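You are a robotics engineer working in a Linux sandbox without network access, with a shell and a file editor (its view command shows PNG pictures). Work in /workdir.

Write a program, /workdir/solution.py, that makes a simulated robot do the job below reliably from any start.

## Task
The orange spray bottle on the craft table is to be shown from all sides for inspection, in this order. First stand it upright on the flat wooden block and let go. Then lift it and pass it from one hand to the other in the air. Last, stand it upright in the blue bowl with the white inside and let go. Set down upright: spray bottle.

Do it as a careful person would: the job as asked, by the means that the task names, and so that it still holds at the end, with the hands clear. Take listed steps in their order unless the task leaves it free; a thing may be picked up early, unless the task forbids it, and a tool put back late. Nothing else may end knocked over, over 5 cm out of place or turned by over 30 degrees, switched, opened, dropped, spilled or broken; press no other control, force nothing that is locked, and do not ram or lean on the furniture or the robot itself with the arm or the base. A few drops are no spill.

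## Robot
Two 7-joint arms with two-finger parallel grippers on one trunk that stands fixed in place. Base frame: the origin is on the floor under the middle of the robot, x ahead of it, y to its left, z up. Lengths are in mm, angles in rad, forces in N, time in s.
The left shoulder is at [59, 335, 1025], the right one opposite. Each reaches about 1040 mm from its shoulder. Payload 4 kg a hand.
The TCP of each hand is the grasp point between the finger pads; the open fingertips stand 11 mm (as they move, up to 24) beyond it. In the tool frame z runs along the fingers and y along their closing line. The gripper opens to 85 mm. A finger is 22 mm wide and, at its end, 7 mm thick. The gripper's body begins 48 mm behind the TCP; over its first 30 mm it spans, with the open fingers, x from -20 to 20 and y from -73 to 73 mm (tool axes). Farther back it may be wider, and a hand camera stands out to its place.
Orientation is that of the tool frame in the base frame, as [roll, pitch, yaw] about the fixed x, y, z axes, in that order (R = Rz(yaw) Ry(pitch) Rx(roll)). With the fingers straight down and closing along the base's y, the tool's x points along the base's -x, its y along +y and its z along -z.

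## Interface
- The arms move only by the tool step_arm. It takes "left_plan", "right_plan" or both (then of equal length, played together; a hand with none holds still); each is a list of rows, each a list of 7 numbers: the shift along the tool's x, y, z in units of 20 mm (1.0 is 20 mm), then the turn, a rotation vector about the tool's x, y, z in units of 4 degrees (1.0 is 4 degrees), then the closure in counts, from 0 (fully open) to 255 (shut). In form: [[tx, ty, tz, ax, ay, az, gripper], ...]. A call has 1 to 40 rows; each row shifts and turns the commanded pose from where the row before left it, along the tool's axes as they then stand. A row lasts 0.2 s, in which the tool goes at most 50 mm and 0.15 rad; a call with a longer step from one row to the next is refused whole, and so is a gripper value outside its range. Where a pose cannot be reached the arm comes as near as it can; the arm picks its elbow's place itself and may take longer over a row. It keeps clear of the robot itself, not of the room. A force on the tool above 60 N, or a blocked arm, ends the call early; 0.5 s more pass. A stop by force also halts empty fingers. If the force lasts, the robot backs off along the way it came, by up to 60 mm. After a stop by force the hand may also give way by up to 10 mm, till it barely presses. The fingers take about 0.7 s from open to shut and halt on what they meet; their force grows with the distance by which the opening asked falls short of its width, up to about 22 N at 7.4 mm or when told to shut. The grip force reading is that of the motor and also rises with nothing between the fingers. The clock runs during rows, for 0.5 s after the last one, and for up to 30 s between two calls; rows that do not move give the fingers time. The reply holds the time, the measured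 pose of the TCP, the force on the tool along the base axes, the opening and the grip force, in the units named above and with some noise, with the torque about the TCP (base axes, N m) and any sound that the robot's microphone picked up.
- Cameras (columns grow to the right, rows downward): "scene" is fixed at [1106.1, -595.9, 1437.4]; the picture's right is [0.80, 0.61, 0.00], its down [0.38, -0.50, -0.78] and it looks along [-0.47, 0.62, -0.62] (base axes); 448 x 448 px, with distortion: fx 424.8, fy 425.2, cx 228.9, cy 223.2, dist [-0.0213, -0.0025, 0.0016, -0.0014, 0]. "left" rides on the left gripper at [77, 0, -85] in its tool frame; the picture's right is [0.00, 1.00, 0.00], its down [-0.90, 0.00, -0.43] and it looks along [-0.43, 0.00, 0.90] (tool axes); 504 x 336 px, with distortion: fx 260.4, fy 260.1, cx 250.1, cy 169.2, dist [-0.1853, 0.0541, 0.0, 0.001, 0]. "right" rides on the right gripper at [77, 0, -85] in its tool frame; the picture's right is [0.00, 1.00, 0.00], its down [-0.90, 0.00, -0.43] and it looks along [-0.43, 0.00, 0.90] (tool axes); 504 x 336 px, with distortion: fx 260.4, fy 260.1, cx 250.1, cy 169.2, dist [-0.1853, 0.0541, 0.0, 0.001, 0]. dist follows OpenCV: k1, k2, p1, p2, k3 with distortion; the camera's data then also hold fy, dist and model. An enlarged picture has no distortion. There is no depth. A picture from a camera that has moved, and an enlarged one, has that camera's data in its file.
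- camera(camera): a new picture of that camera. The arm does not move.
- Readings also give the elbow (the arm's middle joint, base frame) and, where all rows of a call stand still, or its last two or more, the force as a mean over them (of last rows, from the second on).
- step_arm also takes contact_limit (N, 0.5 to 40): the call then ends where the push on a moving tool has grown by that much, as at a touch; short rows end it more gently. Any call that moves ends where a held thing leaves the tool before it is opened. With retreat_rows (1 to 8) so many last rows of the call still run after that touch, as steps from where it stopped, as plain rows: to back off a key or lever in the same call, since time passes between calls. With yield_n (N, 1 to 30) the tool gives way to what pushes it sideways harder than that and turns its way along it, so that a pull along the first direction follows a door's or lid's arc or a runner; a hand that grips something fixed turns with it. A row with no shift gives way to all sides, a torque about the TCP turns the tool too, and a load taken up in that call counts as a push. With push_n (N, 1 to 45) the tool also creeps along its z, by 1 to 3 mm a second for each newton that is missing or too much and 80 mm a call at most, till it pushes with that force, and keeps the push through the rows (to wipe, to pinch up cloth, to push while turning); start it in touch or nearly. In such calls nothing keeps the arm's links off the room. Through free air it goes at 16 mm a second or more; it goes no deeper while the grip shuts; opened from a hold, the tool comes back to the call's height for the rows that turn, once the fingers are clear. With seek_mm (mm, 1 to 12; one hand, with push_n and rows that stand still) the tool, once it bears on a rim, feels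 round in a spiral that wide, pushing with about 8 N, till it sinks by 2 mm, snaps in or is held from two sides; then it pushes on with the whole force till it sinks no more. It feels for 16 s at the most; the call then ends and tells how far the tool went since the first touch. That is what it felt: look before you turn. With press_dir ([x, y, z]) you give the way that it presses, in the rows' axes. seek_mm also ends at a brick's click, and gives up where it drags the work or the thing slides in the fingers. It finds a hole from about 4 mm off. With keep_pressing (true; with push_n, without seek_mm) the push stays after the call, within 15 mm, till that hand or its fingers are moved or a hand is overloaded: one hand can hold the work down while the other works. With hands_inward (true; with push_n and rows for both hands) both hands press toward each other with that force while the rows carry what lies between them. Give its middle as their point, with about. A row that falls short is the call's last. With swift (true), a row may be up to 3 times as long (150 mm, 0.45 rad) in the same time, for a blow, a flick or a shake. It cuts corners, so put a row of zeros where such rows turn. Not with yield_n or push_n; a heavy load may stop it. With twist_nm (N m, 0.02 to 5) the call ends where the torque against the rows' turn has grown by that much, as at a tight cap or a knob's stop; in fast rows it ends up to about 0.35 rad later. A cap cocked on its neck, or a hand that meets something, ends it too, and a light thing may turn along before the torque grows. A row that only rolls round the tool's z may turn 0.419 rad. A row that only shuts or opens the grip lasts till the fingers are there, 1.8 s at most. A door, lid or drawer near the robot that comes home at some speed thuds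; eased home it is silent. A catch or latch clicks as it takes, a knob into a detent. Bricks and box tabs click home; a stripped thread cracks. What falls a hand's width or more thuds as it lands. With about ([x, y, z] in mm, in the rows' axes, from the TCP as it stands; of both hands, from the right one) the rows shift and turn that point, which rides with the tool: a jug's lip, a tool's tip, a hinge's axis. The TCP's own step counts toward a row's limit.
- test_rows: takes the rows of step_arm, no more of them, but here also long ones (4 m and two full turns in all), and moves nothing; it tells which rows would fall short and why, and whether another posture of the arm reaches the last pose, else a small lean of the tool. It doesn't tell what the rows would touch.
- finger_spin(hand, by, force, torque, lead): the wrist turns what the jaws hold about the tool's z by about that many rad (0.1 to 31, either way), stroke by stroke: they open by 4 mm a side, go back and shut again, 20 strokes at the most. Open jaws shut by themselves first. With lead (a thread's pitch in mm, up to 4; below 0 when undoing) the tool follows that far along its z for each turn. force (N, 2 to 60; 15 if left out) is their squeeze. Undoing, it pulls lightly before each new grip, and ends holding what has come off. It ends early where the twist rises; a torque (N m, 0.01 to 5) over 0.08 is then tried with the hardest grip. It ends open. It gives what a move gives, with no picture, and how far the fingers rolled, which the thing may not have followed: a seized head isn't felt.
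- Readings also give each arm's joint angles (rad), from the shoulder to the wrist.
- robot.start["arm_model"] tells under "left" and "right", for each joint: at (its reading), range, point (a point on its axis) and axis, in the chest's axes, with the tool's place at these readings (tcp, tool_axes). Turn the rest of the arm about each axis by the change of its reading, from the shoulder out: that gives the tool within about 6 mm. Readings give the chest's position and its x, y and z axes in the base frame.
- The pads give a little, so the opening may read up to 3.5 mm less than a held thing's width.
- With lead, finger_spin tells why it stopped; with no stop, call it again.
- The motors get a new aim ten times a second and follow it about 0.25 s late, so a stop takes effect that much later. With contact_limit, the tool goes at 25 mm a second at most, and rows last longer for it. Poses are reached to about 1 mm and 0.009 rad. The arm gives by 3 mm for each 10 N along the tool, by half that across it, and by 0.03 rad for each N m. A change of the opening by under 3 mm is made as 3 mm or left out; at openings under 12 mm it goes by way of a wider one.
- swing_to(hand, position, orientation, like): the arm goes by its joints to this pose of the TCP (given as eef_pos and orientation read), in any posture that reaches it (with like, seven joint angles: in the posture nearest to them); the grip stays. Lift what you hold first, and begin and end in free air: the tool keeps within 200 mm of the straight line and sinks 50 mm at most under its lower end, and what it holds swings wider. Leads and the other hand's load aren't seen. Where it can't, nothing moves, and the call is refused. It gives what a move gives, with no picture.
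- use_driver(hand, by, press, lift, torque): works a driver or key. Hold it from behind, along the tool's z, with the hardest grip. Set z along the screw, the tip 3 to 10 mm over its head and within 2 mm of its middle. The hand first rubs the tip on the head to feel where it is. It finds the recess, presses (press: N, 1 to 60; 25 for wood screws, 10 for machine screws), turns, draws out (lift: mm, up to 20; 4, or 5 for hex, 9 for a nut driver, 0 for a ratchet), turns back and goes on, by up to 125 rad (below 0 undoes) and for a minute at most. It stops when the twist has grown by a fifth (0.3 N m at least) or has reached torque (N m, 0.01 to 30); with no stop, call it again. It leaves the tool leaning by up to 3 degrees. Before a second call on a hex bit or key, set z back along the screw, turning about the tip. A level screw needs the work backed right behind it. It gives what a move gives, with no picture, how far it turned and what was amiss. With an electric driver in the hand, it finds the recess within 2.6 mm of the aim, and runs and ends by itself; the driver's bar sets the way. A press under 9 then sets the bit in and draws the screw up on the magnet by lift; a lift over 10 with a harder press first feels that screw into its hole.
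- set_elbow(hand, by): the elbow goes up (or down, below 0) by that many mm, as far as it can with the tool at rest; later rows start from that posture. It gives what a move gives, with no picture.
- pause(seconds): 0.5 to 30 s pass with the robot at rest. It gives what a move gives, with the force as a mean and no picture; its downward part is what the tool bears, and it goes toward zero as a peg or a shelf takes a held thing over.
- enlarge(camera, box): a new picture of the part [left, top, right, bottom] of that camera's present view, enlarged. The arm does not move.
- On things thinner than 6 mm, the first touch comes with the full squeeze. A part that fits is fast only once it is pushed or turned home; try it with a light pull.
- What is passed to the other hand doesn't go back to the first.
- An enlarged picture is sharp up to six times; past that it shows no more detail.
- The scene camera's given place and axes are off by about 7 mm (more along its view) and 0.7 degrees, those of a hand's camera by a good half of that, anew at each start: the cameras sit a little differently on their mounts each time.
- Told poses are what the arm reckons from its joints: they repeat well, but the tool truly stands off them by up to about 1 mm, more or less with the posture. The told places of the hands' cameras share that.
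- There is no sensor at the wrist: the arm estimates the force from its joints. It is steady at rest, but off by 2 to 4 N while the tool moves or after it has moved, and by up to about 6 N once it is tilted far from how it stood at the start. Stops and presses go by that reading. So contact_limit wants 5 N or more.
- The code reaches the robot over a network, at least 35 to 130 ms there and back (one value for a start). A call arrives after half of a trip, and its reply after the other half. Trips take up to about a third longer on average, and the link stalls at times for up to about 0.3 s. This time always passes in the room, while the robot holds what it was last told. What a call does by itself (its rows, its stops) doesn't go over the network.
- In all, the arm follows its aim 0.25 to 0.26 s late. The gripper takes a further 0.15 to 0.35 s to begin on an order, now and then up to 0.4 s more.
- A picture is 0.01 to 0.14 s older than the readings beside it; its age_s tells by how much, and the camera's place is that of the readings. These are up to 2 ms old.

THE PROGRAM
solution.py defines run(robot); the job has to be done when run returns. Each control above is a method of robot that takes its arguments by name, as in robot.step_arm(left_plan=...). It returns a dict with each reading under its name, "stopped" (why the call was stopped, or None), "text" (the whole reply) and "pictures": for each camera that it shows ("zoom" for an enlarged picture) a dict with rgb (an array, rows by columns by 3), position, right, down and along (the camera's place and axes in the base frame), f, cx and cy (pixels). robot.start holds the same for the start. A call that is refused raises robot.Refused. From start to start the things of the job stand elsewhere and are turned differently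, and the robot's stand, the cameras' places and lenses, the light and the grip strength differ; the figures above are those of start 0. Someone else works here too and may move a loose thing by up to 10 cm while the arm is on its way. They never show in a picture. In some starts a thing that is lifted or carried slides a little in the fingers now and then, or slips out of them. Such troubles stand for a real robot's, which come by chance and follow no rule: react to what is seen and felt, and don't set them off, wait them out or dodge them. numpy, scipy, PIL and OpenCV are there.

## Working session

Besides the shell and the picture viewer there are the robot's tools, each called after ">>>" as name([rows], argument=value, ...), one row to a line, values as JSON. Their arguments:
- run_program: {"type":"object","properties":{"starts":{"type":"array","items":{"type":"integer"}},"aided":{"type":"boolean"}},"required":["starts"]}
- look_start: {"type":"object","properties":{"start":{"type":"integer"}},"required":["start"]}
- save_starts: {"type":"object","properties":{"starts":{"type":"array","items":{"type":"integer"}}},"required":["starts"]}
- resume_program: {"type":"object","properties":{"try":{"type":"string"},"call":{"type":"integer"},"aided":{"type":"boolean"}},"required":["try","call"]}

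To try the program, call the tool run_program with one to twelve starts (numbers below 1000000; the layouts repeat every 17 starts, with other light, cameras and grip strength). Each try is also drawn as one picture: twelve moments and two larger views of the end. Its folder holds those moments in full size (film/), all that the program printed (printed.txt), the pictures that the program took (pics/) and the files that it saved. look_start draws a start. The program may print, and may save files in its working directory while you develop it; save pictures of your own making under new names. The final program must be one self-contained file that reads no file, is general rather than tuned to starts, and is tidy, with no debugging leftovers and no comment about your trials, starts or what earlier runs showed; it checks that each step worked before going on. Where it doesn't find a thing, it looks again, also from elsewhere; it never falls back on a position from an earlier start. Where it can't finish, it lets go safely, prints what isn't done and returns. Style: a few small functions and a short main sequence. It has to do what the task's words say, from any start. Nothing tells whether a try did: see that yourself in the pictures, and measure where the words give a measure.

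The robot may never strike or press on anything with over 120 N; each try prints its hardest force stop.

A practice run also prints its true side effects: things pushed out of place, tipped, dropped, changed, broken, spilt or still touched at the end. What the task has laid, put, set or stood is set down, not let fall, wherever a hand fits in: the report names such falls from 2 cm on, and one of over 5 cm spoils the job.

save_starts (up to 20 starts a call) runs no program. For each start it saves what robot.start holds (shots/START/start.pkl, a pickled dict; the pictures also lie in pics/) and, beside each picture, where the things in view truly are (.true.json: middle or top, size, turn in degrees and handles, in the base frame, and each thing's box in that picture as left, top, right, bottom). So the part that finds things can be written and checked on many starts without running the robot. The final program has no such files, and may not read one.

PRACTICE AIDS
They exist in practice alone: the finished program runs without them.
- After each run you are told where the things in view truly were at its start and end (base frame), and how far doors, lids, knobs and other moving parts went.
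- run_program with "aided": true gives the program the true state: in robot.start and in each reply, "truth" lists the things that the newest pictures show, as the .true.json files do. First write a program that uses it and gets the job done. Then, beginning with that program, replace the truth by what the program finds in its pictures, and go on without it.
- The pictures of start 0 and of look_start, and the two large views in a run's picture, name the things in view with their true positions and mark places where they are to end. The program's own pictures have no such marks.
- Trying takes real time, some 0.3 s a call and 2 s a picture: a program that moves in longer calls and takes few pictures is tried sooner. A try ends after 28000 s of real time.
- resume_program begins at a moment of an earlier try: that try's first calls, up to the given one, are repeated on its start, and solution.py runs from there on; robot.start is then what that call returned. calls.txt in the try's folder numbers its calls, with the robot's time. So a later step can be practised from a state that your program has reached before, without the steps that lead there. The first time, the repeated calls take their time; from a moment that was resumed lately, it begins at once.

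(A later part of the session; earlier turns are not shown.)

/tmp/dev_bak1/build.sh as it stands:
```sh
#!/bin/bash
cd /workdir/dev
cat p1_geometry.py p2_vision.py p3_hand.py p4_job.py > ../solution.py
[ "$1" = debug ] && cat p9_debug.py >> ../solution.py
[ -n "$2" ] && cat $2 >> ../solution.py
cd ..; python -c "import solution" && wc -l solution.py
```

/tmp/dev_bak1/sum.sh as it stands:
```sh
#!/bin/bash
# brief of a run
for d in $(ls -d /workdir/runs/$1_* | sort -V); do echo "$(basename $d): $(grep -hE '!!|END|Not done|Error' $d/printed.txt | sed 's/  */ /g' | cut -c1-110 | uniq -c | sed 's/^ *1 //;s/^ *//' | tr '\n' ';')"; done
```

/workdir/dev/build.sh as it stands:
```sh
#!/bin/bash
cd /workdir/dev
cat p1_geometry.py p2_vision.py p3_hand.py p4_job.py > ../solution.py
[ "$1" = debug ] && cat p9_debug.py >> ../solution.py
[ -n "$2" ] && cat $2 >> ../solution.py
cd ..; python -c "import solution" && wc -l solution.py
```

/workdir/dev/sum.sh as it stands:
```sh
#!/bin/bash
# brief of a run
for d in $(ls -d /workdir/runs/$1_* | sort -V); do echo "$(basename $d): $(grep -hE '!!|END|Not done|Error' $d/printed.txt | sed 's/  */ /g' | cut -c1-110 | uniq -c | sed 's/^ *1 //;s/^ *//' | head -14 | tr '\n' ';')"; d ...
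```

>>> run_program(starts=[141,117,143,136,139,137,144,145], aided=true)

```text
start 141: the program ran to its end; ended at 382 s after 222 calls; force stops 0; side effects: none; picture: runs/023_start141/film.png
truly, at the start (base frame, mm): small spray bottle middle [899.0, 58.0, 872.0], turned 13.0 degrees; wooden base middle [801.0, -283.0, 767.0], turned -126.0 degrees; cereal bowl middle [878.0, 373.0, 794.0], turned 32.0 degrees
truly, at the end (base frame, mm): small spray bottle middle [887.0, 373.0, 883.0], turned 175.0 degrees; wooden base middle [801.0, -283.0, 767.0], turned -126.0 degrees; cereal bowl middle [878.0, 373.0, 794.0], turned 32.0 degrees; small spray bottle trigger middle [918.0, 372.0, 951.0], turned to -0.0 degrees (shut 0.0, open 20.0)
truly, parts that move: small spray bottle trigger turns from 0 (shut) to 20 (open) degrees: -0 at the start, -0 to -0 on the way, -0 at the end; stapler top turns from -9 (shut) to -140 (open) degrees: -8.8 at the start, -8.8 to -8.8 on the way, -8.8 at the end; staple magazine turns from -7 (shut) to 2 (open) degrees: -6.6 at the start, -6.6 to -6.6 on the way, -6.6 at the end

start 117: the program ran to its end; ended at 197 s after 115 calls; force stops 0; side effects: none; picture: runs/023_start117/film.png
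truly, at the start (base frame, mm): small spray bottle middle [778.0, 55.0, 872.0], turned -16.0 degrees; wooden base middle [826.0, -262.0, 767.0], turned 88.0 degrees; cereal bowl middle [853.0, 228.0, 794.0], turned -54.0 degrees; small spray bottle trigger middle [748.0, 63.0, 940.0], turned to -0.0 degrees (shut 0.0, open 20.0)
truly, at the end (base frame, mm): small spray bottle middle [860.0, 225.0, 883.0], turned 162.0 degrees; wooden base middle [826.0, -262.0, 767.0], turned 88.0 degrees; cereal bowl middle [853.0, 228.0, 794.0], turned -54.0 degrees
truly, parts that move: small spray bottle trigger turns from 0 (shut) to 20 (open) degrees: -0 at the start, -0 to -0 on the way, -0 at the end; stapler top turns from -9 (shut) to -140 (open) degrees: -8.8 at the start, -8.8 to -8.8 on the way, -8.8 at the end; staple magazine turns from -7 (shut) to 2 (open) degrees: -6.6 at the start, -6.6 to -6.6 on the way, -6.6 at the end

start 143: the program ran to its end; ended at 300 s after 181 calls; force stops 0; side effects: none; picture: runs/023_start143/film.png
truly, at the start (base frame, mm): small spray bottle middle [794.0, 108.0, 872.0], turned 13.0 degrees; wooden base middle [736.0, -8.0, 767.0], turned -161.0 degrees; cereal bowl middle [697.0, 312.0, 794.0], turned 16.0 degrees; small spray bottle trigger middle [764.0, 101.0, 940.0], turned to -0.0 degrees (shut 0.0, open 20.0)
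truly, at the end (base frame, mm): small spray bottle middle [705.0, 308.0, 883.0], turned 157.0 degrees; wooden base middle [736.0, -8.0, 767.0], turned -161.0 degrees; cereal bowl middle [697.0, 312.0, 794.0], turned 16.0 degrees; small spray bottle trigger middle [733.0, 295.0, 951.0], turned to -0.0 degrees (shut 0.0, open 20.0)
truly, parts that move: small spray bottle trigger turns from 0 (shut) to 20 (open) degrees: -0 at the start, -0 to -0 on the way, -0 at the end; stapler top turns from -9 (shut) to -140 (open) degrees: -8.8 at the start, -8.8 to -8.8 on the way, -8.8 at the end; staple magazine turns from -7 (shut) to 2 (open) degrees: -6.6 at the start, -6.6 to -6.6 on the way, -6.6 at the end; pupil of eye two turns from 0 (shut) to 360 (open) degrees: 0 at the start, 0 to 0 on the way, 0 at the end; pupil of eye one turns from 0 (shut) to 360 (open) degrees: -0.2 at the start, -0.2 to -0.2 on the way, -0.2 at the end

start 136: the program ran to its end; ended at 234 s after 139 calls; force stops 0; side effects: none; picture: runs/023_start136/film.png
truly, at the start (base frame, mm): small spray bottle middle [844.0, -73.0, 872.0], turned 149.0 degrees; wooden base middle [818.0, -239.0, 767.0], turned -123.0 degrees; cereal bowl middle [851.0, 284.0, 794.0], turned 163.0 degrees
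truly, at the end (base frame, mm): small spray bottle middle [844.0, 288.0, 883.0], turned -21.0 degrees; wooden base middle [818.0, -239.0, 767.0], turned -123.0 degrees; cereal bowl middle [851.0, 284.0, 794.0], turned 164.0 degrees; small spray bottle trigger middle [816.0, 299.0, 951.0], turned to -0.0 degrees (shut 0.0, open 20.0)
truly, parts that move: small spray bottle trigger turns from 0 (shut) to 20 (open) degrees: -0 at the start, -0 to -0 on the way, -0 at the end; stapler top turns from -9 (shut) to -140 (open) degrees: -8.8 at the start, -8.8 to -8.8 on the way, -8.8 at the end; staple magazine turns from -7 (shut) to 2 (open) degrees: -6.6 at the start, -6.6 to -6.6 on the way, -6.6 at the end

start 139: the program ran to its end; ended at 175 s after 100 calls; force stops 0; side effects: none; picture: runs/023_start139/film.png
truly, at the start (base frame, mm): small spray bottle middle [756.0, -135.0, 872.0], turned -154.0 degrees; wooden base middle [756.0, -275.0, 767.0], turned 43.0 degrees; cereal bowl middle [829.0, 120.0, 794.0], turned -10.0 degrees; small spray bottle trigger middle [783.0, -122.0, 940.0], turned to -0.0 degrees (shut 0.0, open 20.0)
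truly, at the end (base frame, mm): small spray bottle middle [826.0, 131.0, 883.0], turned -27.0 degrees; wooden base middle [756.0, -275.0, 767.0], turned 43.0 degrees; cereal bowl middle [829.0, 120.0, 794.0], turned -10.0 degrees; small spray bottle trigger middle [803.0, 151.0, 951.0], turned to -0.0 degrees (shut 0.0, open 20.0)
truly, parts that move: small spray bottle trigger turns from 0 (shut) to 20 (open) degrees: -0 at the start, -0 to -0 on the way, -0 at the end; stapler top turns from -9 (shut) to -140 (open) degrees: -8.8 at the start, -8.8 to -8.8 on the way, -8.8 at the end; staple magazine turns from -7 (shut) to 2 (open) degrees: -6.6 at the start, -6.6 to -6.6 on the way, -6.6 at the end; pupil of eye two turns from 0 (shut) to 360 (open) degrees: 0 at the start, 0 to 0 on the way, 0 at the end; pupil of eye one turns from 0 (shut) to 360 (open) degrees: -0.2 at the start, -0.2 to -0.2 on the way, -0.2 at the end

start 137: the program ran to its end; ended at 317 s after 178 calls; force stops 0; side effects: none; picture: runs/023_start137/film.png
truly, at the start (base frame, mm): small spray bottle middle [769.0, 133.0, 872.0], turned 69.0 degrees; wooden base middle [907.0, -108.0, 767.0], turned 132.0 degrees; cereal bowl middle [803.0, 299.0, 794.0], turned 91.0 degrees; small spray bottle trigger middle [758.0, 104.0, 940.0], turned to -0.0 degrees (shut 0.0, open 20.0)
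truly, at the end (base frame, mm): small spray bottle middle [813.0, 300.0, 883.0], turned 177.0 degrees; wooden base middle [907.0, -108.0, 767.0], turned 132.0 degrees; cereal bowl middle [803.0, 299.0, 794.0], turned 91.0 degrees; small spray bottle trigger middle [844.0, 299.0, 950.0], turned to -0.0 degrees (shut 0.0, open 20.0)
truly, parts that move: small spray bottle trigger turns from 0 (shut) to 20 (open) degrees: -0 at the start, -0 to -0 on the way, -0 at the end; stapler top turns from -9 (shut) to -140 (open) degrees: -8.8 at the start, -8.8 to -8.8 on the way, -8.8 at the end; staple magazine turns from -7 (shut) to 2 (open) degrees: -6.6 at the start, -6.6 to -6.6 on the way, -6.6 at the end

start 144: the program ran to its end; ended at 447 s after 185 calls; force stops 0; side effects: spray tipped; spray was dropped, not set down; small spray bottle was let fall 13 cm into its place; picture: runs/023_start144/film.png
truly, at the start (base frame, mm): small spray bottle middle [881.0, 35.0, 872.0], turned 180.0 degrees; wooden base middle [744.0, -233.0, 767.0], turned -9.0 degrees; cereal bowl middle [841.0, 268.0, 794.0], turned -99.0 degrees
truly, at the end (base frame, mm): small spray bottle middle [843.0, 47.0, 782.0], turned 173.0 degrees; wooden base middle [744.0, -233.0, 767.0], turned -9.0 degrees; cereal bowl middle [841.0, 268.0, 794.0], turned -99.0 degrees; paper offcut middle [976.0, -503.0, 761.0], its own corners [[953.0, -482.0, 762.0], [987.0, -531.0, 761.0], [1007.0, -518.0, 761.0], [973.0, -469.0, 762.0]], 100% lying open
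truly, parts that move: small spray bottle trigger turns from 0 (shut) to 20 (open) degrees: -0 at the start, -0 to -0 on the way, -0 at the end; stapler top turns from -9 (shut) to -140 (open) degrees: -8.8 at the start, -8.8 to -8.8 on the way, -8.8 at the end; staple magazine turns from -7 (shut) to 2 (open) degrees: -6.6 at the start, -6.6 to -6.6 on the way, -6.6 at the end

start 145: the program ran to its end; ended at 438 s after 180 calls; force stops 0; side effects: spray tipped; spray on the floor; picture: runs/023_start145/film.png
truly, at the start (base frame, mm): small spray bottle middle [724.0, 12.0, 872.0], turned 90.0 degrees; wooden base middle [886.0, -175.0, 767.0], turned 72.0 degrees; cereal bowl middle [869.0, 473.0, 794.0], turned 70.0 degrees; small spray bottle trigger middle [724.0, -18.0, 940.0], turned to -0.0 degrees (shut 0.0, open 20.0)
truly, at the end (base frame, mm): small spray bottle middle [326.0, -180.0, 22.0], turned -156.0 degrees; wooden base middle [886.0, -175.0, 767.0], turned 72.0 degrees; cereal bowl middle [869.0, 473.0, 794.0], turned 70.0 degrees; paper offcut middle [976.0, -503.0, 761.0], its own corners [[953.0, -483.0, 762.0], [987.0, -532.0, 761.0], [1007.0, -518.0, 761.0], [973.0, -469.0, 762.0]], 100% lying open
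truly, parts that move: small spray bottle trigger turns from 0 (shut) to 20 (open) degrees: -0 at the start, -0 to -0 on the way, -0 at the end; stapler top turns from -9 (shut) to -140 (open) degrees: -8.8 at the start, -8.8 to -8.8 on the way, -8.8 at the end; staple magazine turns from -7 (shut) to 2 (open) degrees: -6.6 at the start, -6.6 to -6.6 on the way, -6.6 at the end
```

```bash
cd /workdir; dev/sum.sh 023
```

```text
023_start117: !!LEANS-1 8 (-0.3);!!FREE 1 (2.0);END done 3 real 329 cpu 10;
023_start136: !!FAKE lean;!!LEANS-1 8 (1.2);!!FAKE blind;!!FREE 1 (0.9);END done 3 real 402 cpu 13;
023_start137: !!FAKE drop;!!SETBACK the bottle slipped in the giving hand;!!LEANS-1 7 (-2.5);!!FREE 1 (-0.5);END done 3 real 523 cpu 15;
023_start139: !!FAKE lean;!!LEANS-1 6 (0.1);!!FAKE blind;END done 3 real 300 cpu 9;
023_start141: 2  !!SETBACK the bottle slid down in the giving hand;!!FREE 1 (-2.7);END done 3 real 625 cpu 21;
023_start143: !!FAKE drop;!!SETBACK the bottle slipped in the giving hand;!!LEANS-1 7 (-0.2);!!FREE 1 (1.8);END done 3 real 495 cpu 15;
023_start144: !!FAKE latedrop;!!SETBACK the left hand has no proper hold of the bottle;8  !!SETBACK the bottle is not to be seen;Not done: passing it to the other hand, standing it in the bowl;END done 1 real 727 cpu 59;
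023_start145: !!FAKE drop;!!SETBACK the bottle slipped in the giving hand;8  !!SETBACK the bottle is not to be seen;Not done: passing it to the other hand, standing it in the bowl;END done 1 real 707 cpu 50;
```

```bash
cd /workdir; ls runs | tail -15; for s in 144 145; do echo == $s; grep -v '^\s*$' runs/023_start$s/printed.txt | cut -c1-200 | tail -45; done
```

```text
022_start139
022_start140
022_start141
022_start142
022_start143
022_start146
022_start147
023_start117
023_start136
023_start137
023_start139
023_start141
023_start143
023_start144
023_start145
== 144
   # search NONE bottle [1027.6  131.9  760. ] yaw -18 tilt 0.0 share 0.34 err [193.7  82.   90.3] yaw -10.9 truetilt 95
154 survey/find/park/travel/move/step r 365.5 [ 699. -480. 1091.] op 85.3 F [-0.  2. -1.] el [ 278. -597. 1266.] q [-0.9  1.  -0.5  0.9  2.3 -1.4 -1.4] B [843.0, 47.0, 782.0] 173.0 95  
155 survey/find/park/travel/move/step l 371.1 [ 700.  480. 1089.] op 85.3 F [0. 1. 1.] el [ 281.  596. 1265.] q [-0.9  1.  -0.5  0.9  2.3 -1.5 -1.4] B [843.0, 47.0, 782.0] 173.0 95  
   # search NONE bottle [833.6  75.2 760. ] yaw 117 tilt 0.0 share 0.33 err [-13.7  36.7  90.3] yaw 124.0 truetilt 95
   # search NONE bottle [833.6  75.2 760. ] yaw 117 tilt 0.0 share 0.33 err [-13.7  36.7  90.3] yaw 124.0 truetilt 95
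   !!SETBACK the bottle is not to be seen
the bottle is not to be seen
158 survey/find/park/travel/move/step r 376.0 [ 559. -501. 1090.] op 85.3 F [-2.  2. -2.] el [ 106. -548. 1382.] q [-1.3  0.6 -0.6  1.8  2.  -1.1 -1. ] B [843.0, 47.0, 782.0] 173.0 95  
159 survey/find/park/raise_elbow r 378.4 [ 560. -500. 1090.] op 85.3 F [-2.  2. -1.] el [ 175. -488. 1397.] q [-0.9  0.5  0.   1.8  1.8 -1.3 -0.9] B [843.0, 47.0, 782.0] 173.0 95  
160 survey/find/park/travel/move/step l 381.1 [ 560.  499. 1089.] op 85.3 F [ 0. -0.  1.] el [ 113.  539. 1386.] q [-1.3  0.5 -0.5  1.8  1.9 -1.1 -0.9] B [843.0, 47.0, 782.0] 173.0 95  
161 survey/find/park/raise_elbow l 383.4 [ 560.  500. 1090.] op 85.3 F [-1.  1.  0.] el [ 176.  486. 1398.] q [-0.9  0.5  0.   1.8  1.8 -1.3 -0.9] B [843.0, 47.0, 782.0] 173.0 95  
   # search NONE bottle [835.3  72.8 760. ] yaw 105 tilt 0.0 share 0.29 err [-10.2  35.   90.3] yaw 112.1 truetilt 95
   # search NONE bottle [835.3  72.8 760. ] yaw 105 tilt 0.0 share 0.29 err [-10.2  35.   90.3] yaw 112.1 truetilt 95
   # search* block [ 747.  -227.2  760. ] yaw -9 tilt 0.0 share 0.87 err [3.  5.8 0. ] yaw -0.0
   # search* bowl [842.9 270.1 760. ] yaw -1 tilt 0.0 share 0.39 err [1.9 2.1 0. ] yaw -82.1
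164 survey/find/park/travel/move/step r 391.2 [ 641. -200. 1091.] op 85.3 F [-0.  1. -1.] el [ 115. -211. 1425.] q [ 1.2  0.3  1.   2.  -0.5 -0.1  0.1] B [843.0, 47.0, 782.0] 173.0 95  
165 survey/find/park/travel/move/step l 396.1 [ 640.  199. 1090.] op 85.3 F [0. 1. 0.] el [ 114.  210. 1425.] q [ 1.2  0.3  1.   2.  -0.5 -0.1  0.2] B [843.0, 47.0, 782.0] 173.0 95  
   # search NONE bottle [834.5  75.8 760. ] yaw -75 tilt 0.0 share 0.33 err [-6.1 19.6 90.3] yaw -68.3 truetilt 95
   # search NONE bottle [1028.3  131.6  760. ] yaw -17 tilt 0.0 share 0.33 err [194.4  81.8  90.3] yaw -10.4 truetilt 95
168 survey/find/park/travel/move/step r 403.8 [ 699. -480. 1090.] op 85.3 F [-2.  1. -1.] el [ 278. -595. 1268.] q [-0.9  1.  -0.5  0.9  2.3 -1.4 -1.4] B [843.0, 47.0, 782.0] 173.0 95  
169 survey/find/park/travel/move/step l 409.4 [ 700.  480. 1090.] op 85.3 F [1. 2. 1.] el [ 280.  598. 1263.] q [-0.9  1.  -0.5  0.9  2.3 -1.5 -1.4] B [843.0, 47.0, 782.0] 173.0 95  
   # search NONE bottle [831.9  64.4 760. ] yaw 106 tilt 0.0 share 0.34 err [-13.7  26.5  90.3] yaw 112.8 truetilt 95
   # search NONE bottle [831.9  64.4 760. ] yaw 106 tilt 0.0 share 0.34 err [-13.7  26.5  90.3] yaw 112.8 truetilt 95
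   !!SETBACK the bottle is not to be seen
the bottle is not to be seen
172 survey/find/park/travel/move/step r 414.3 [ 560. -500. 1090.] op 85.3 F [-2.  1. -0.] el [ 110. -544. 1384.] q [-1.3  0.6 -0.6  1.8  2.  -1.1 -0.9] B [843.0, 47.0, 782.0] 173.0 95  
173 survey/find/park/raise_elbow r 416.6 [ 560. -500. 1090.] op 85.3 F [-1.  3. -1.] el [ 176. -486. 1398.] q [-0.9  0.5  0.   1.8  1.8 -1.3 -0.9] B [843.0, 47.0, 782.0] 173.0 95  
174 survey/find/park/travel/move/step l 419.2 [ 560.  500. 1090.] op 85.3 F [-2.  1.  1.] el [ 105.  546. 1383.] q [-1.3  0.6 -0.6  1.8  2.  -1.  -1. ] B [843.0, 47.0, 782.0] 173.0 95  
175 survey/find/park/raise_elbow l 421.7 [ 561.  500. 1090.] op 85.3 F [-0. -0.  1.] el [ 176.  486. 1398.] q [-0.9  0.5  0.   1.8  1.8 -1.3 -0.9] B [843.0, 47.0, 782.0] 173.0 95  
   # search NONE bottle [835.2  72.  760. ] yaw 106 tilt 0.0 share 0.29 err [-10.4  34.1  90.3] yaw 113.0 truetilt 95
   # search NONE bottle [835.2  72.  760. ] yaw 106 tilt 0.0 share 0.29 err [-10.4  34.1  90.3] yaw 113.0 truetilt 95
   # search* block [ 747.3 -227.4  760. ] yaw -9 tilt 0.0 share 0.85 err [3.3 5.6 0. ] yaw 0.0
   # search* bowl [842.7 269.8 760. ] yaw -5 tilt 0.0 share 0.39 err [1.7 1.8 0. ] yaw -85.6
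178 survey/find/park/travel/move/step r 429.1 [ 641. -200. 1091.] op 85.3 F [-1.  0. -0.] el [ 116. -212. 1425.] q [ 1.2  0.3  1.   2.  -0.5 -0.1  0.2] B [843.0, 47.0, 782.0] 173.0 95  
179 survey/find/park/travel/move/step l 433.9 [ 640.  200. 1091.] op 85.3 F [-2.  0. -0.] el [ 115.  214. 1426.] q [ 1.2  0.3  1.   2.  -0.5 -0.1  0.2] B [843.0, 47.0, 782.0] 173.0 95  
   # search NONE bottle [839.1  75.6 760. ] yaw -42 tilt 0.0 share 0.33 err [ 3.1 22.2 90.3] yaw -35.1 truetilt 95
   # search NONE bottle [1026.4  133.   760. ] yaw -18 tilt 0.0 share 0.35 err [192.4  83.1  90.3] yaw -11.0 truetilt 95
182 survey/find/park/travel/move/step r 441.4 [ 698. -480. 1090.] op 85.3 F [-1.  2. -2.] el [ 279. -595. 1268.] q [-0.9  1.  -0.5  0.9  2.3 -1.5 -1.4] B [843.0, 47.0, 782.0] 173.0 95  
183 survey/find/park/travel/move/step l 446.9 [ 700.  480. 1091.] op 85.3 F [1. 2. 0.] el [ 278.  595. 1268.] q [-0.9  1.  -0.5  0.9  2.3 -1.4 -1.4] B [843.0, 47.0, 782.0] 173.0 95  
   # search NONE bottle [835.9  77.2 760. ] yaw 128 tilt 0.0 share 0.33 err [-13.   37.7  90.3] yaw 135.5 truetilt 95
   # search NONE bottle [835.9  77.2 760. ] yaw 128 tilt 0.0 share 0.33 err [-13.   37.7  90.3] yaw 135.5 truetilt 95
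   !!SETBACK the bottle is not to be seen
the bottle is not to be seen
Not done: passing it to the other hand, standing it in the bowl
END done 1 real 727 cpu 59
== 145
148 survey/find/park/travel/move/step l 361.1 [ 701.  479. 1089.] op 85.2 F [ 3. -3. -0.] el [ 280.  598. 1263.] q [-0.9  1.  -0.5  0.9  2.3 -1.4 -1.4] B [326.0, -180.0, 22.0] -156.0 95  
   # search NONE bottle [745. -40. 880.] yaw -92 tilt 0.0 share 0.00 err [418.7 130.5 970.3] yaw -116.0 truetilt 95
   # search NONE bottle [1026.6  131.8  760. ] yaw -43 tilt 0.0 share 0.24 err [707.6 305.4 850.3] yaw -66.5 truetilt 95
   !!SETBACK the bottle is not to be seen
the bottle is not to be seen
151 survey/find/park/travel/move/step r 365.6 [ 560. -500. 1089.] op 85.2 F [1. 0. 1.] el [ 109. -545. 1383.] q [-1.3  0.6 -0.6  1.8  2.  -1.1 -0.9] B [326.0, -180.0, 22.0] -156.0 95  
152 survey/find/park/raise_elbow r 368.0 [ 560. -500. 1090.] op 85.2 F [-0.  0.  0.] el [ 176. -486. 1398.] q [-0.9  0.5  0.   1.8  1.8 -1.3 -0.9] B [326.0, -180.0, 22.0] -156.0 95  
153 survey/find/park/travel/move/step l 370.7 [ 560.  500. 1090.] op 85.2 F [ 2. -1.  1.] el [ 110.  544. 1384.] q [-1.3  0.6 -0.6  1.8  2.  -1.1 -0.9] B [326.0, -180.0, 22.0] -156.0 95  
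154 survey/find/park/raise_elbow l 373.1 [ 560.  500. 1090.] op 85.2 F [ 2. -2.  0.] el [ 177.  487. 1398.] q [-0.9  0.5  0.   1.8  1.8 -1.3 -0.9] B [326.0, -180.0, 22.0] -156.0 95  
   # search NONE bottle [750.  -39.9 880. ] yaw -89 tilt 0.0 share 0.03 err [424.1 130.6 970.3] yaw -113.2 truetilt 95
   # search NONE bottle [1039.3  194.   760. ] yaw 16 tilt 0.0 share 0.31 err [722.4 376.7 850.3] yaw -7.6 truetilt 95
   # search* block [ 891.7 -174.7  760. ] yaw 70 tilt 0.0 share 0.94 err [5.7 0.3 0. ] yaw -1.7
   # search* bowl [873.9 472.  760. ] yaw 0 tilt 0.0 share 0.35 err [ 4.9 -1.   0. ] yaw -69.8
157 survey/find/park/travel/move/step r 380.4 [ 642. -199. 1091.] op 85.2 F [-1. -1.  2.] el [ 115. -208. 1424.] q [ 1.2  0.3  1.   2.  -0.5 -0.1  0.2] B [326.0, -180.0, 22.0] -156.0 95  
158 survey/find/park/travel/move/step r 381.3 [ 640. -201. 1090.] op 85.2 F [ 1. -0.  2.] el [ 115. -215. 1426.] q [ 1.2  0.3  1.   2.  -0.5 -0.1  0.2] B [326.0, -180.0, 22.0] -156.0 95  
159 survey/find/park/travel/move/step l 386.1 [ 640.  201. 1090.] op 85.2 F [ 2. -0.  1.] el [ 116.  213. 1425.] q [ 1.2  0.3  1.   2.  -0.6 -0.1  0.2] B [326.0, -180.0, 22.0] -156.0 95  
   # search NONE bottle [770.4 -35.4 880. ] yaw 82 tilt 0.0 share 0.08 err [445.8 154.  970.3] yaw 57.5 truetilt 95
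   # search NONE bottle [1031.3  130.8  760. ] yaw -19 tilt 0.0 share 0.32 err [714.2 307.7 850.3] yaw -43.0 truetilt 95
162 survey/find/park/travel/move/step r 394.1 [ 700. -480. 1090.] op 85.2 F [2. 1. 0.] el [ 281. -596. 1264.] q [-0.9  1.  -0.5  0.9  2.3 -1.5 -1.4] B [326.0, -180.0, 22.0] -156.0 95  
163 survey/find/park/travel/move/step l 399.5 [ 700.  480. 1090.] op 85.2 F [ 2. -1.  1.] el [ 278.  599. 1264.] q [-0.9  1.  -0.5  0.9  2.3 -1.4 -1.4] B [326.0, -180.0, 22.0] -156.0 95  
   # search NONE bottle [745. -40. 880.] yaw -92 tilt 0.0 share 0.00 err [418.7 130.5 970.3] yaw -116.0 truetilt 95
   # search NONE bottle [1026.6  131.5  760. ] yaw -42 tilt 0.0 share 0.23 err [707.7 305.2 850.3] yaw -65.5 truetilt 95
   !!SETBACK the bottle is not to be seen
the bottle is not to be seen
166 survey/find/park/travel/move/step r 404.2 [ 560. -500. 1090.] op 85.2 F [ 0. -1.  0.] el [ 108. -546. 1383.] q [-1.3  0.6 -0.6  1.8  2.  -1.1 -0.9] B [326.0, -180.0, 22.0] -156.0 95  
167 survey/find/park/raise_elbow r 406.6 [ 560. -500. 1090.] op 85.2 F [ 0. -0.  0.] el [ 176. -486. 1398.] q [-0.9  0.5  0.   1.8  1.8 -1.3 -0.9] B [326.0, -180.0, 22.0] -156.0 95  
168 survey/find/park/travel/move/step l 409.4 [ 560.  500. 1090.] op 85.2 F [ 2. -2. -0.] el [ 103.  552. 1380.] q [-1.4  0.6 -0.6  1.8  2.  -1.  -0.9] B [326.0, -180.0, 22.0] -156.0 95  
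169 survey/find/park/raise_elbow l 412.0 [ 560.  500. 1090.] op 85.2 F [ 2. -2.  0.] el [ 177.  487. 1398.] q [-0.9  0.5  0.   1.8  1.8 -1.3 -0.9] B [326.0, -180.0, 22.0] -156.0 95  
   # search NONE bottle [750.  -39.8 880. ] yaw -89 tilt 0.0 share 0.03 err [424.1 130.7 970.3] yaw -113.3 truetilt 95
   # search NONE bottle [1039.5  193.3  760. ] yaw 16 tilt 0.0 share 0.29 err [722.7 375.8 850.3] yaw -8.4 truetilt 95
   # search* block [ 891.2 -175.2  760. ] yaw 69 tilt 0.0 share 0.94 err [ 5.2 -0.2  0. ] yaw -3.1
   # search* bowl [874.3 471.7 760. ] yaw -1 tilt 0.0 share 0.35 err [ 5.3 -1.3  0. ] yaw -70.6
172 survey/find/park/travel/move/step r 419.1 [ 640. -200. 1090.] op 85.2 F [ 0. -1.  1.] el [ 115. -215. 1426.] q [ 1.2  0.3  1.   2.  -0.6 -0.1  0.2] B [326.0, -180.0, 22.0] -156.0 95  
173 survey/find/park/travel/move/step l 423.8 [ 642.  201. 1091.] op 85.2 F [ 2. -1.  2.] el [ 115.  209. 1424.] q [ 1.2  0.3  1.   2.  -0.5 -0.1  0.1] B [326.0, -180.0, 22.0] -156.0 95  
174 survey/find/park/travel/move/step l 424.7 [ 640.  200. 1089.] op 85.2 F [-0. -1.  2.] el [ 114.  205. 1423.] q [ 1.2  0.3  1.   2.  -0.5 -0.1  0.1] B [326.0, -180.0, 22.0] -156.0 95  
   # search NONE bottle [770.2 -37.3 880. ] yaw 80 tilt 0.0 share 0.09 err [445.8 152.1 970.3] yaw 56.2 truetilt 95
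   # search NONE bottle [1031.6  130.6  760. ] yaw -18 tilt 0.0 share 0.31 err [714.6 307.6 850.3] yaw -42.2 truetilt 95
177 survey/find/park/travel/move/step r 432.2 [ 700. -480. 1091.] op 85.2 F [ 2. -0.  1.] el [ 280. -596. 1266.] q [-0.9  1.  -0.5  0.9  2.3 -1.5 -1.4] B [326.0, -180.0, 22.0] -156.0 95  
178 survey/find/park/travel/move/step l 437.7 [ 701.  479. 1090.] op 85.2 F [ 0. -1.  0.] el [ 285.  593. 1264.] q [-0.8  1.  -0.4  0.9  2.3 -1.5 -1.4] B [326.0, -180.0, 22.0] -156.0 95  
   # search NONE bottle [745. -40. 880.] yaw -92 tilt 0.0 share 0.00 err [418.7 130.5 970.3] yaw -116.0 truetilt 95
   # search NONE bottle [1026.6  132.5  760. ] yaw -43 tilt 0.0 share 0.24 err [707.5 306.  850.3] yaw -66.6 truetilt 95
   !!SETBACK the bottle is not to be seen
the bottle is not to be seen
Not done: passing it to the other hand, standing it in the bowl
END done 1 real 707 cpu 50
```

```bash
cd /workdir; dev/build.sh; wc -l solution.py; cat solution.py | sed -n 1,420p
```

```text
818 solution.py
818 solution.py
"""Stand the spray bottle on the block, pass it between the hands, stand it in the bowl.

Lengths are in mm, angles in degrees, poses are 4 x 4 matrices in the base frame.
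A thing's frame has its origin in the middle of its foot; the bottle's x is its nozzle's way.
"""
from collections import namedtuple
from contextlib import suppress
from itertools import product

import cv2
import numpy as np
from numpy.linalg import inv, norm
from scipy.spatial.transform import Rotation

TABLE = 760.0
BLOCK_HEIGHT, BOWL_HEIGHT, BOWL_RADIUS, BOWL_SEAT = 14.0, 68.0, 75.0, 11.0
NECK, MIDDLE = 148.0, (0, 0, 110)   # on the bottle
NECK_WIDTH, BODY_WIDTH = 27.8, 50.5


# ---------------------------------------------------------------- poses

def rigid(shift=(0, 0, 0), turn=(0, 0, 0)):
    pose = np.eye(4)
    pose[:3, :3] = cv2.Rodrigues(np.radians(np.array(turn, float)))[0]
    pose[:3, 3] = shift
    return pose


def upright(place, yaw=0.0):
    return rigid(place, (0, 0, yaw))


def pointing(place, yaw, dip=0.0):
    """Tool pose with the camera on top, pointing along yaw and dip below the level."""
    return upright(place, yaw) @ rigid(turn=(0, 90 + dip, 0)) @ rigid(turn=(0, 0, 180))


def raised(pose, by):
    return rigid((0, 0, by)) @ pose


def backed(pose, by):
    return pose @ rigid((0, 0, -by))


def rocked(pose, turn, height):
    """The pose turned about the point at this height on its own axis."""
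    return pose @ rigid((0, 0, height), turn) @ rigid((0, 0, -height))


def placed(pose, points):
    return np.asarray(points) @ pose[:3, :3].T + pose[:3, 3]


def heading(vector):
    return np.degrees(np.arctan2(vector[1], vector[0]))


def tilt(pose):
    return np.degrees(np.arccos(np.clip(pose[2, 2], -1, 1)))


def turn_between(a, b):
    return Rotation.from_matrix(a[:3, :3].T @ b[:3, :3]).as_rotvec(degrees=True)


def apart(a, b):
    return norm(a[:2, 3] - b[:2, 3])


def at_height(pose, z):
    return raised(pose, z - pose[2, 3])


def passes(a, b, thing):
    """How near the way from pose a to pose b comes to a thing, seen from above."""
    return norm(np.linspace(a[:2, 3], b[:2, 3], 30) - thing[:2, 3], axis=1).min()


# ---------------------------------------------------------------- shapes

def rings(*sections):
    """Corners of a convex solid from its sections: (z, radius) or (z, half length, half width)."""
    t = np.linspace(0, 2 * np.pi, 32, endpoint=False)
    circle = np.c_[np.cos(t), np.sin(t)]
    oval = np.sign(circle) * np.abs(circle) ** 0.8
    return np.vstack([np.c_[(oval if len(size) > 1 else circle) * size, z + 0 * t]
                      for z, *size in sections])


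def slab(ys, *side_view):
    return np.array([(x, y, z) for x, z in side_view for y in ys], float)


def box(xs, ys, zs):
    return np.array(list(product(xs, ys, zs)), float)


def skin(*profile):
    """Points and outward normals (as long as their patches) of a surface turned from (z, radius)."""
    profile = np.array([(r, 0, z) for z, r in profile], float)
    patches = np.array([(profile[1:] + profile[:-1]) / 2, np.cross((0, 1, 0), np.diff(profile, axis=0))])
    return np.hstack([placed(upright(0, yaw), patches) for yaw in range(0, 360, 30)])


# enough: the share of the outline that must be seen. period: the turn after which it looks the same.
# skin: where the colour shows at any turn. parts: convex solids of that colour, which covers hide
# and out of which holes are cut.
Shape = namedtuple("Shape", "name colour enough period skin parts covers holes", defaults=([], []))
BOTTLE = Shape(
    "bottle", "orange", 0.55, 360, skin((5, 24), (45, 25), (85, 24), (110, 19), (135, 13), (180, 13)),
    [rings((0, 36, 22), (6, 40, 24.5), (78.5, 39.3, 25), (86.5, 38, 23), (136, 14.2)),
     rings((130, 13.2), (165, 13.2)), rings((163, 16), (180, 16)), rings((180, 11), (196, 11)),
     box((47.5, 57.5), (-6.5, 6.5), (206.5, 220.5)),
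     slab((-6, 6), (32, 203), (39, 203), (46.4, 180), (40, 180)),
     slab((-6, 6), (46.4, 180), (40, 180), (44.3, 156.3), (39.5, 156.3))],
    [slab((-13, 13), (45, 225), (-24, 222), (-30, 205), (-16, 194), (10, 194), (45, 205)),
     slab((-13, 13), (-24, 222), (-39, 185), (-33, 182), (-16, 194))])
BLOCK = Shape(
    "block", "wood", 0.5, 180, skin(*[(BLOCK_HEIGHT, r) for r in (54, 38, 22, 10)]),
    [box((-55, 55), (-40, 40), (0, BLOCK_HEIGHT))])
WALL = (8, 38), (20, 53), (35, 63), (52, 70.5), (BOWL_HEIGHT, 74.5)
BOWL = Shape("bowl", "blue", 0.2, 1, skin(*WALL), [rings(*WALL)], holes=[rings(WALL[-1])])
PAD = (-10.5, -40), (10.5, -40), (10.5, 9), (8.5, 11), (-8.5, 11), (-10.5, 9)
FINGERTIPS = Shape(
    "fingertips", "dark", 0.5, 180, None, [slab((42.5, 50), *PAD), slab((-42.5, -50), *PAD)],
    [box((0, 20), (46, 70), (-40, 2)), box((0, 20), (-46, -70), (-40, 2)),
     box((-12, 0), (-60, 60), (-45, -24))])

# How freely a fit may shift a thing along and turn it about x, y and z.
ON_TABLE, STANDING, ANYHOW = (20, 20, 0, 0, 0, 30), (20, 20, 0, 2, 2, 30), (20, 20, 10, 10, 10, 30)
HELD_BY_BODY, ROCKING = (6, 6, 8, 3, 3, 1), (5, 5, 0, 3, 3, 6)
HELD_BY_NECK = 4, 0, 4, 1, 3, 0   # in the axes of the hand that holds it


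# ---------------------------------------------------------------- seeing

def ramp(value, zero, one):
    return np.clip((value - zero) / (one - zero), 0, 1)


def white_point(rgb):
    """The table's colour in this picture: the coolest of the light, plain pixels."""
    rgb = rgb[::3, ::3].reshape(-1, 3)
    plain = rgb[(np.ptp(rgb, axis=1) < 0.3 * rgb.max(1)) & (rgb.min(1) > 90) & (rgb.max(1) < 250)]
    if len(plain) < 100:
        return np.full(3, 180, np.float32)
    cool = plain[:, 2] / plain[:, 0]
    return np.median(plain[cool >= np.median(cool)], axis=0)


def colour_maps(rgb):
    """How orange, wooden, blue and dark each pixel is (0 to 1); NaN where it may be hidden."""
    r, g, b = np.moveaxis(rgb / white_point(rgb) + 0.02, 2, 0)
    light = np.maximum(np.maximum(r, g), b)
    warm, hue = (r - b) / r, (g - b) / np.maximum(r - b, 0.01)
    wood = ramp(warm, 0.15, 0.3) * ramp(warm, 0.74, 0.62) * ramp(hue, 0.42, 0.55)
    maps = {"orange": ramp(warm, 0.45, 0.7) * ramp(hue, 0.72, 0.6),
            "wood": cv2.morphologyEx(wood, cv2.MORPH_OPEN, np.ones((5, 5))),
            "blue": ramp((b - g) / b, 0.04, 0.3)}
    hidden = (light < 0.4) & (np.abs(r - b) < 0.3 * light)
    behind_bowl = cv2.dilate(maps["blue"], np.ones((3, 3))) > 0.8
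    maps["orange"][hidden | behind_bowl] = maps["wood"][hidden] = maps["blue"][hidden] = np.nan
    maps["dark"] = ramp(light, 0.9, 0.25)
    return maps


class View:
    """A picture with its camera; mount is the camera's shift from its told place."""

    def __init__(self, picture, mount):
        self.axes = np.array([picture["right"], picture["down"], picture["along"]])
        self.eye = picture["position"] + mount @ self.axes
        self.focal = np.array([picture["f"], picture.get("fy", picture["f"])])
        self.centre = np.array([picture["cx"], picture["cy"]])
        self.lens = picture.get("dist", np.zeros(5))
        rgb = cv2.GaussianBlur(picture["rgb"].astype(np.float32), (0, 0), 0.6)
        self.maps = dict(colour_maps(rgb), rgb=rgb)

    def project(self, points):
        x, y, z = np.moveaxis((points - self.eye) @ self.axes.T, -1, 0)
        x, y = np.clip(np.array([x, y]) / np.maximum(z, 1), -3, 3)
        k1, k2, p1, p2, k3 = self.lens
        r2 = x * x + y * y
        gain = 1 + r2 * (k1 + r2 * (k2 + r2 * k3)) + 2 * p1 * y + 2 * p2 * x
        return np.stack([x * gain + p2 * r2, y * gain + p1 * r2], -1) * self.focal + self.centre

    def scale(self, points):
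        """Pixels per mm at these points."""
        return self.focal[0] / np.maximum((points - self.eye) @ self.axes[2], 20)

    def read(self, name, pixels):
        return cv2.remap(self.maps[name], pixels.astype(np.float32), None, cv2.INTER_LINEAR,
                         borderValue=[np.nan] * 3)

    def hide_behind(self, bottle):
        """Leave open what is behind the bottle."""
        for solid in BOTTLE.parts + BOTTLE.covers:
            pixels = self.project(placed(bottle, solid * (1.1, 1.1, 1)))
            for colour in BLOCK.colour, BOWL.colour:
                cv2.fillConvexPoly(self.maps[colour], cv2.convexHull(pixels.round().astype(np.int32)), np.nan)


def silhouette(view, corners):
    """Points every 2 mm round a convex solid as this view sees it, and their outward normals."""
    pixels = view.project(corners)
    loop = cv2.convexHull(pixels.astype(np.float32), returnPoints=False)[:, 0]
    loop = np.append(loop, loop[0])
    sides, scale = np.diff(pixels[loop], axis=0), view.scale(corners.mean(0))
    along = np.append(0, np.cumsum(norm(sides, axis=1)))
    at = np.arange(scale, along[-1], 2 * scale)
    sides = sides[np.searchsorted(along, at) - 1]
    points = np.stack([np.interp(at, along, c) for c in corners[loop].T], -1)
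    return points, sides[:, ::-1] * (1, -1) / norm(sides, axis=1)[:, None]


def outline(view, shape, pose):
    """The points at which the shape's colour ends in this view, and the way out of it in pixels."""
    solids = [silhouette(view, placed(pose, solid)) for solid in shape.parts + shape.covers]
    pixels = [view.project(points) for points, _ in solids]
    found = [np.c_[silhouette(view, placed(pose, hole))] * (1, 1, 1, -1, -1) for hole in shape.holes]
    for i, (points, normals) in enumerate(solids[:len(shape.parts)]):
        beside = pixels[i] + 1.5 * view.scale(points)[:, None] * normals
        free = np.ones(len(points), bool)
        for j, (_, faces) in enumerate(solids):
            if j != i and len(faces):
                free &= (beside @ faces.T > (pixels[j] * faces).sum(1)).any(1)
        found.append(np.c_[points, normals][free])
    return np.split(np.vstack(found), [3], axis=1)


def edges(view, shape, pose, reach):
    """Outline points, how a shift moves them outward, how far off their edges lie and how clear."""
    points, normals = outline(view, shape, pose)
    if not len(points):
        return points, points, np.zeros(0), np.zeros(0)
    pixels, scale = view.project(points), view.scale(points)
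    span = max(reach * scale.mean(), 2.5)
    step = span / 14
    gap = int(np.ceil(max(1.8, 1.2 * scale.mean()) / step))
    offsets = np.arange(-14 - gap, 15 + gap) * step
    lines = pixels[:, None] + offsets[:, None] * normals[:, None]
    colour, rgb = view.read(shape.colour, lines), view.read("rgb", lines)
    near = np.lib.stride_tricks.sliding_window_view(colour, gap + 1, axis=1)
    contrast = np.nan_to_num(near[:, :-gap].max(2) - near[:, gap:].min(2))
    slope = np.nan_to_num(norm(np.gradient(rgb, axis=1), axis=2))[:, gap:-gap]
    offsets = offsets[gap:-gap]
    response = np.maximum(contrast, 0) * slope
    best = (response * (1 - 0.6 * (offsets / span) ** 2)).argmax(1)
    peak = response ** 2 * (np.abs(offsets - offsets[best, None]) <= max(1.5, 1.1 * step)) + 1e-9
    rates = ((view.project(points + np.eye(3)[:, None]) - pixels) * normals).sum(2) / scale
    clear = ramp(contrast[range(len(best)), best], 0.08, 0.5)
    clear[np.isnan(colour).any(1) & (clear < 0.5)] = np.nan
    return points, rates.T, peak @ offsets / peak.sum(1) / scale, clear


def fit(views, shape, pose, slack, reaches=(16, 12, 8, 5, 3, 3, 2), axes=np.eye(3)):
    """Move a shape until its outline lies on the pictures' edges.

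    slack tells how freely it may shift along and turn about the axes. Each camera may be
    off a little as well. Returns the pose and the share of its unhidden outline that was seen.
    """
    middle = np.vstack(shape.parts).mean(0)
    ranges = [norm(placed(pose, middle) - view.eye) for view in views]
    slack = np.append(slack, 0.006 * np.repeat(ranges, 3))
    moved = np.zeros(len(slack))
    for reach in reaches:
        pivot, rows, seen = placed(pose, middle), [], []
        for i, (view, off) in enumerate(zip(views, (moved * slack)[6:].reshape(-1, 3))):
            points, rates, miss, clear = edges(view, shape, rigid(off) @ pose, reach)
            rows.append(np.c_[rates @ axes, np.radians(np.cross(points - off - pivot, rates)) @ axes,
                              np.kron(np.eye(len(views))[i], rates), miss, clear * 30 / (100 + ranges[i])])
            seen.extend(clear)
        rows = np.nan_to_num(np.vstack(rows))
        rates, miss, step = rows[:, :-2] * slack, rows[:, -2], 0 * moved
        for width in (1, 0.5, 0.3, 0.3):
            weighted = rates.T * rows[:, -1] / (1 + ((miss - rates @ step) / (width * reach)) ** 2)
            step = np.linalg.solve(weighted @ rates + np.eye(len(step)), weighted @ miss - moved)
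        moved += step
        shift, turn = (step * slack)[:6].reshape(2, 3) @ axes.T
        pose = rigid(pivot + shift, turn) @ rigid(-pivot) @ pose
    return pose, np.nansum(seen) / max(np.isfinite(seen).sum(), 0.7 * len(seen) / len(views), 1)


def likely_places(views, shape, stance, count):
    """Where on the table, in this stance, the shape's colour shows on its skin and not beside it."""
    spots = np.array(list(product(range(620, 1020, 8), range(-520, 660, 8), [0])), float)
    points, normals = placed(stance, shape.skin[0]), shape.skin[1] @ stance[:3, :3].T
    areas, score = norm(normals, axis=1), 0
    for view in views:
        toward = view.eye - spots - points.mean(0)
        facing = toward / norm(toward, axis=1)[:, None] @ normals.T
        on, beside = [view.read(shape.colour, view.project(spots[:, None] + points + out))
                      for out in (0, 28 * normals / areas[:, None])]
        score += np.average(np.nan_to_num(on), 1, np.maximum(facing, 0) + 1e-9)
        score -= np.nansum(beside * (np.abs(facing) < 0.3 * areas), axis=1) * 3 / len(areas)
    for _ in range(count):
        best = spots[score.argmax()]
        yield rigid(best) @ stance
        score[norm(spots - best, axis=1) < 70] = -np.inf


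def best_fit(views, shape, guesses, slack, trusted=False, **options):
    """The fitted pose that shows most of the outline; None if that is too little, unless trusted."""
    fits = [fit(views, shape, guess, slack, **options) for guess in guesses]
    pose, share = max(fits, key=lambda found: found[1] - 0.007 * tilt(found[0]))
    return pose if trusted or share > shape.enough else None


def slid(pose):
    return [raised(pose, -by) for by in (0, 15, 30)]


def turned(shape, *poses):
    return [pose @ upright(0, yaw) for pose in poses for yaw in range(0, shape.period, 45)]


def search(views, shape, last_seen):
    """Look for a standing thing round where it was last seen, then all over the table."""
    places = [*likely_places(views, shape, upright((0, 0, TABLE)), 3)]
    if last_seen is not None:
        nearby = [place for place in places if apart(place, last_seen) < 140]
        found = best_fit(views, shape, turned(shape, last_seen, *nearby[:1]), ON_TABLE)
        if found is not None:
            return found
    return best_fit(views, shape, turned(shape, *places), ON_TABLE)


# ---------------------------------------------------------------- hands

TRAVEL_HEIGHT = 1090.0    # a hand this high passes over the standing bottle
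STAND_OFF = 100.0         # how far before a grasp the hand comes down and looks
UPPER_ARM, FOREARM, WRIST = 420.0, 314.0, 309.0   # WRIST: from the wrist joint to the TCP
LONGEST_LEVER = 732.0     # the farthest out that the shoulder lifts the arm with the bottle
POSTURE = [-0.89, 0.48, 0, 1.83, 1.77, -1.35, -0.86]   # elbow up, at the first lookout
LOOKOUTS = (560, 500, -35, 18), (640, 200, 0, 30), (700, 480, -60, 20)   # left x, y, yaw, dip

# tool: the tool's pose in the bottle's frame. opening: before and after. width: while it holds.
Grasp = namedtuple("Grasp", "tool opening width")


def by_neck(yaw):
    """Under the collar. From the side the fingers open only so far as to miss the trigger."""
    return Grasp(backed(pointing((0, 0, NECK), yaw), 8), 43 if 30 < abs(yaw) < 180 else 85, NECK_WIDTH)


def by_body(yaw):
    return Grasp(backed(pointing((0, 0, 52), yaw, 12), 6), 85, BODY_WIDTH)


class Setback(Exception):
    """A step did not go as it should."""


class Hand:
    """One arm with its gripper and camera."""

    def __init__(self, robot, name, readings):
        self.robot, self.name, self.readings = robot, name, readings
        self.side = 1 if name == "left" else -1
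        self.shoulder = np.array([59, 335 * self.side, 1025])
        self.asked_opening, self.grasp, self.mount = 85, None, np.zeros(3)
        self.first_pose, self.first_view = self.pose, View(robot.start["pictures"][name], self.mount)

    @property
    def pose(self):
        turn = Rotation.from_euler("xyz", self.readings[self.name + "_orientation"])
        return rigid(self.readings[self.name + "_eef_pos"], turn.as_rotvec(degrees=True))

    @property
    def bottle(self):
        """The pose of the bottle between the fingers."""
        return self.pose @ inv(self.grasp.tool)

    @bottle.setter
    def bottle(self, seen):
        self.grasp = self.grasp._replace(tool=inv(seen) @ self.pose)

    @property
    def opening(self):
        return self.readings[self.name + "_opening"]

    @property
    def squeezes(self):
        return bool(self.grasp) and self.asked_opening < self.grasp.width

    @property
    def holds(self):
        return self.squeezes and -4 < self.opening - self.grasp.width < 6

    def check_hold(self):
        if self.squeezes and not self.holds:
            raise Setback(f"the {self.name} hand has no proper hold of the bottle")

    def order(self, control, **arguments):
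        try:
            reply = getattr(self.robot, control)(**arguments)
        except self.robot.Refused as refusal:
            raise Setback(f"the {self.name} arm refused {control}: {refusal}") from None
        self.readings.update(reply)
        return reply

    def step(self, rows, **options):
        plan = [[*map(float, row), int(255 - 3 * self.asked_opening)] for row in rows]
        return self.order("step_arm", **{self.name + "_plan": plan}, **options)["stopped"]

    def move(self, goal, step=20, pivot=0, **options):
        """Go straight to goal by step mm a row, turning about a point pivot mm behind the TCP."""
        start, end = backed(self.pose, pivot), backed(goal, pivot)
        shift, turn = (end - start)[:3, 3], turn_between(start, end)
        if max(norm(shift), norm(turn)) < step / 15:
            return
        way = [backed(rigid(shift * part) @ start @ rigid(turn=turn * part), -pivot)
               for part in np.linspace(0, 1, 2 + int(max(norm(shift) / step, norm(turn) / 4)))]
        rows = [[*(inv(a) @ b)[:3, 3] / 20, *turn_between(a, b) / 4] for a, b in zip(way, way[1:])]
        for first in range(0, len(rows), 40):
            self.check_hold()
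            stopped = self.step(rows[first:first + 40], **options)
            if stopped:
```

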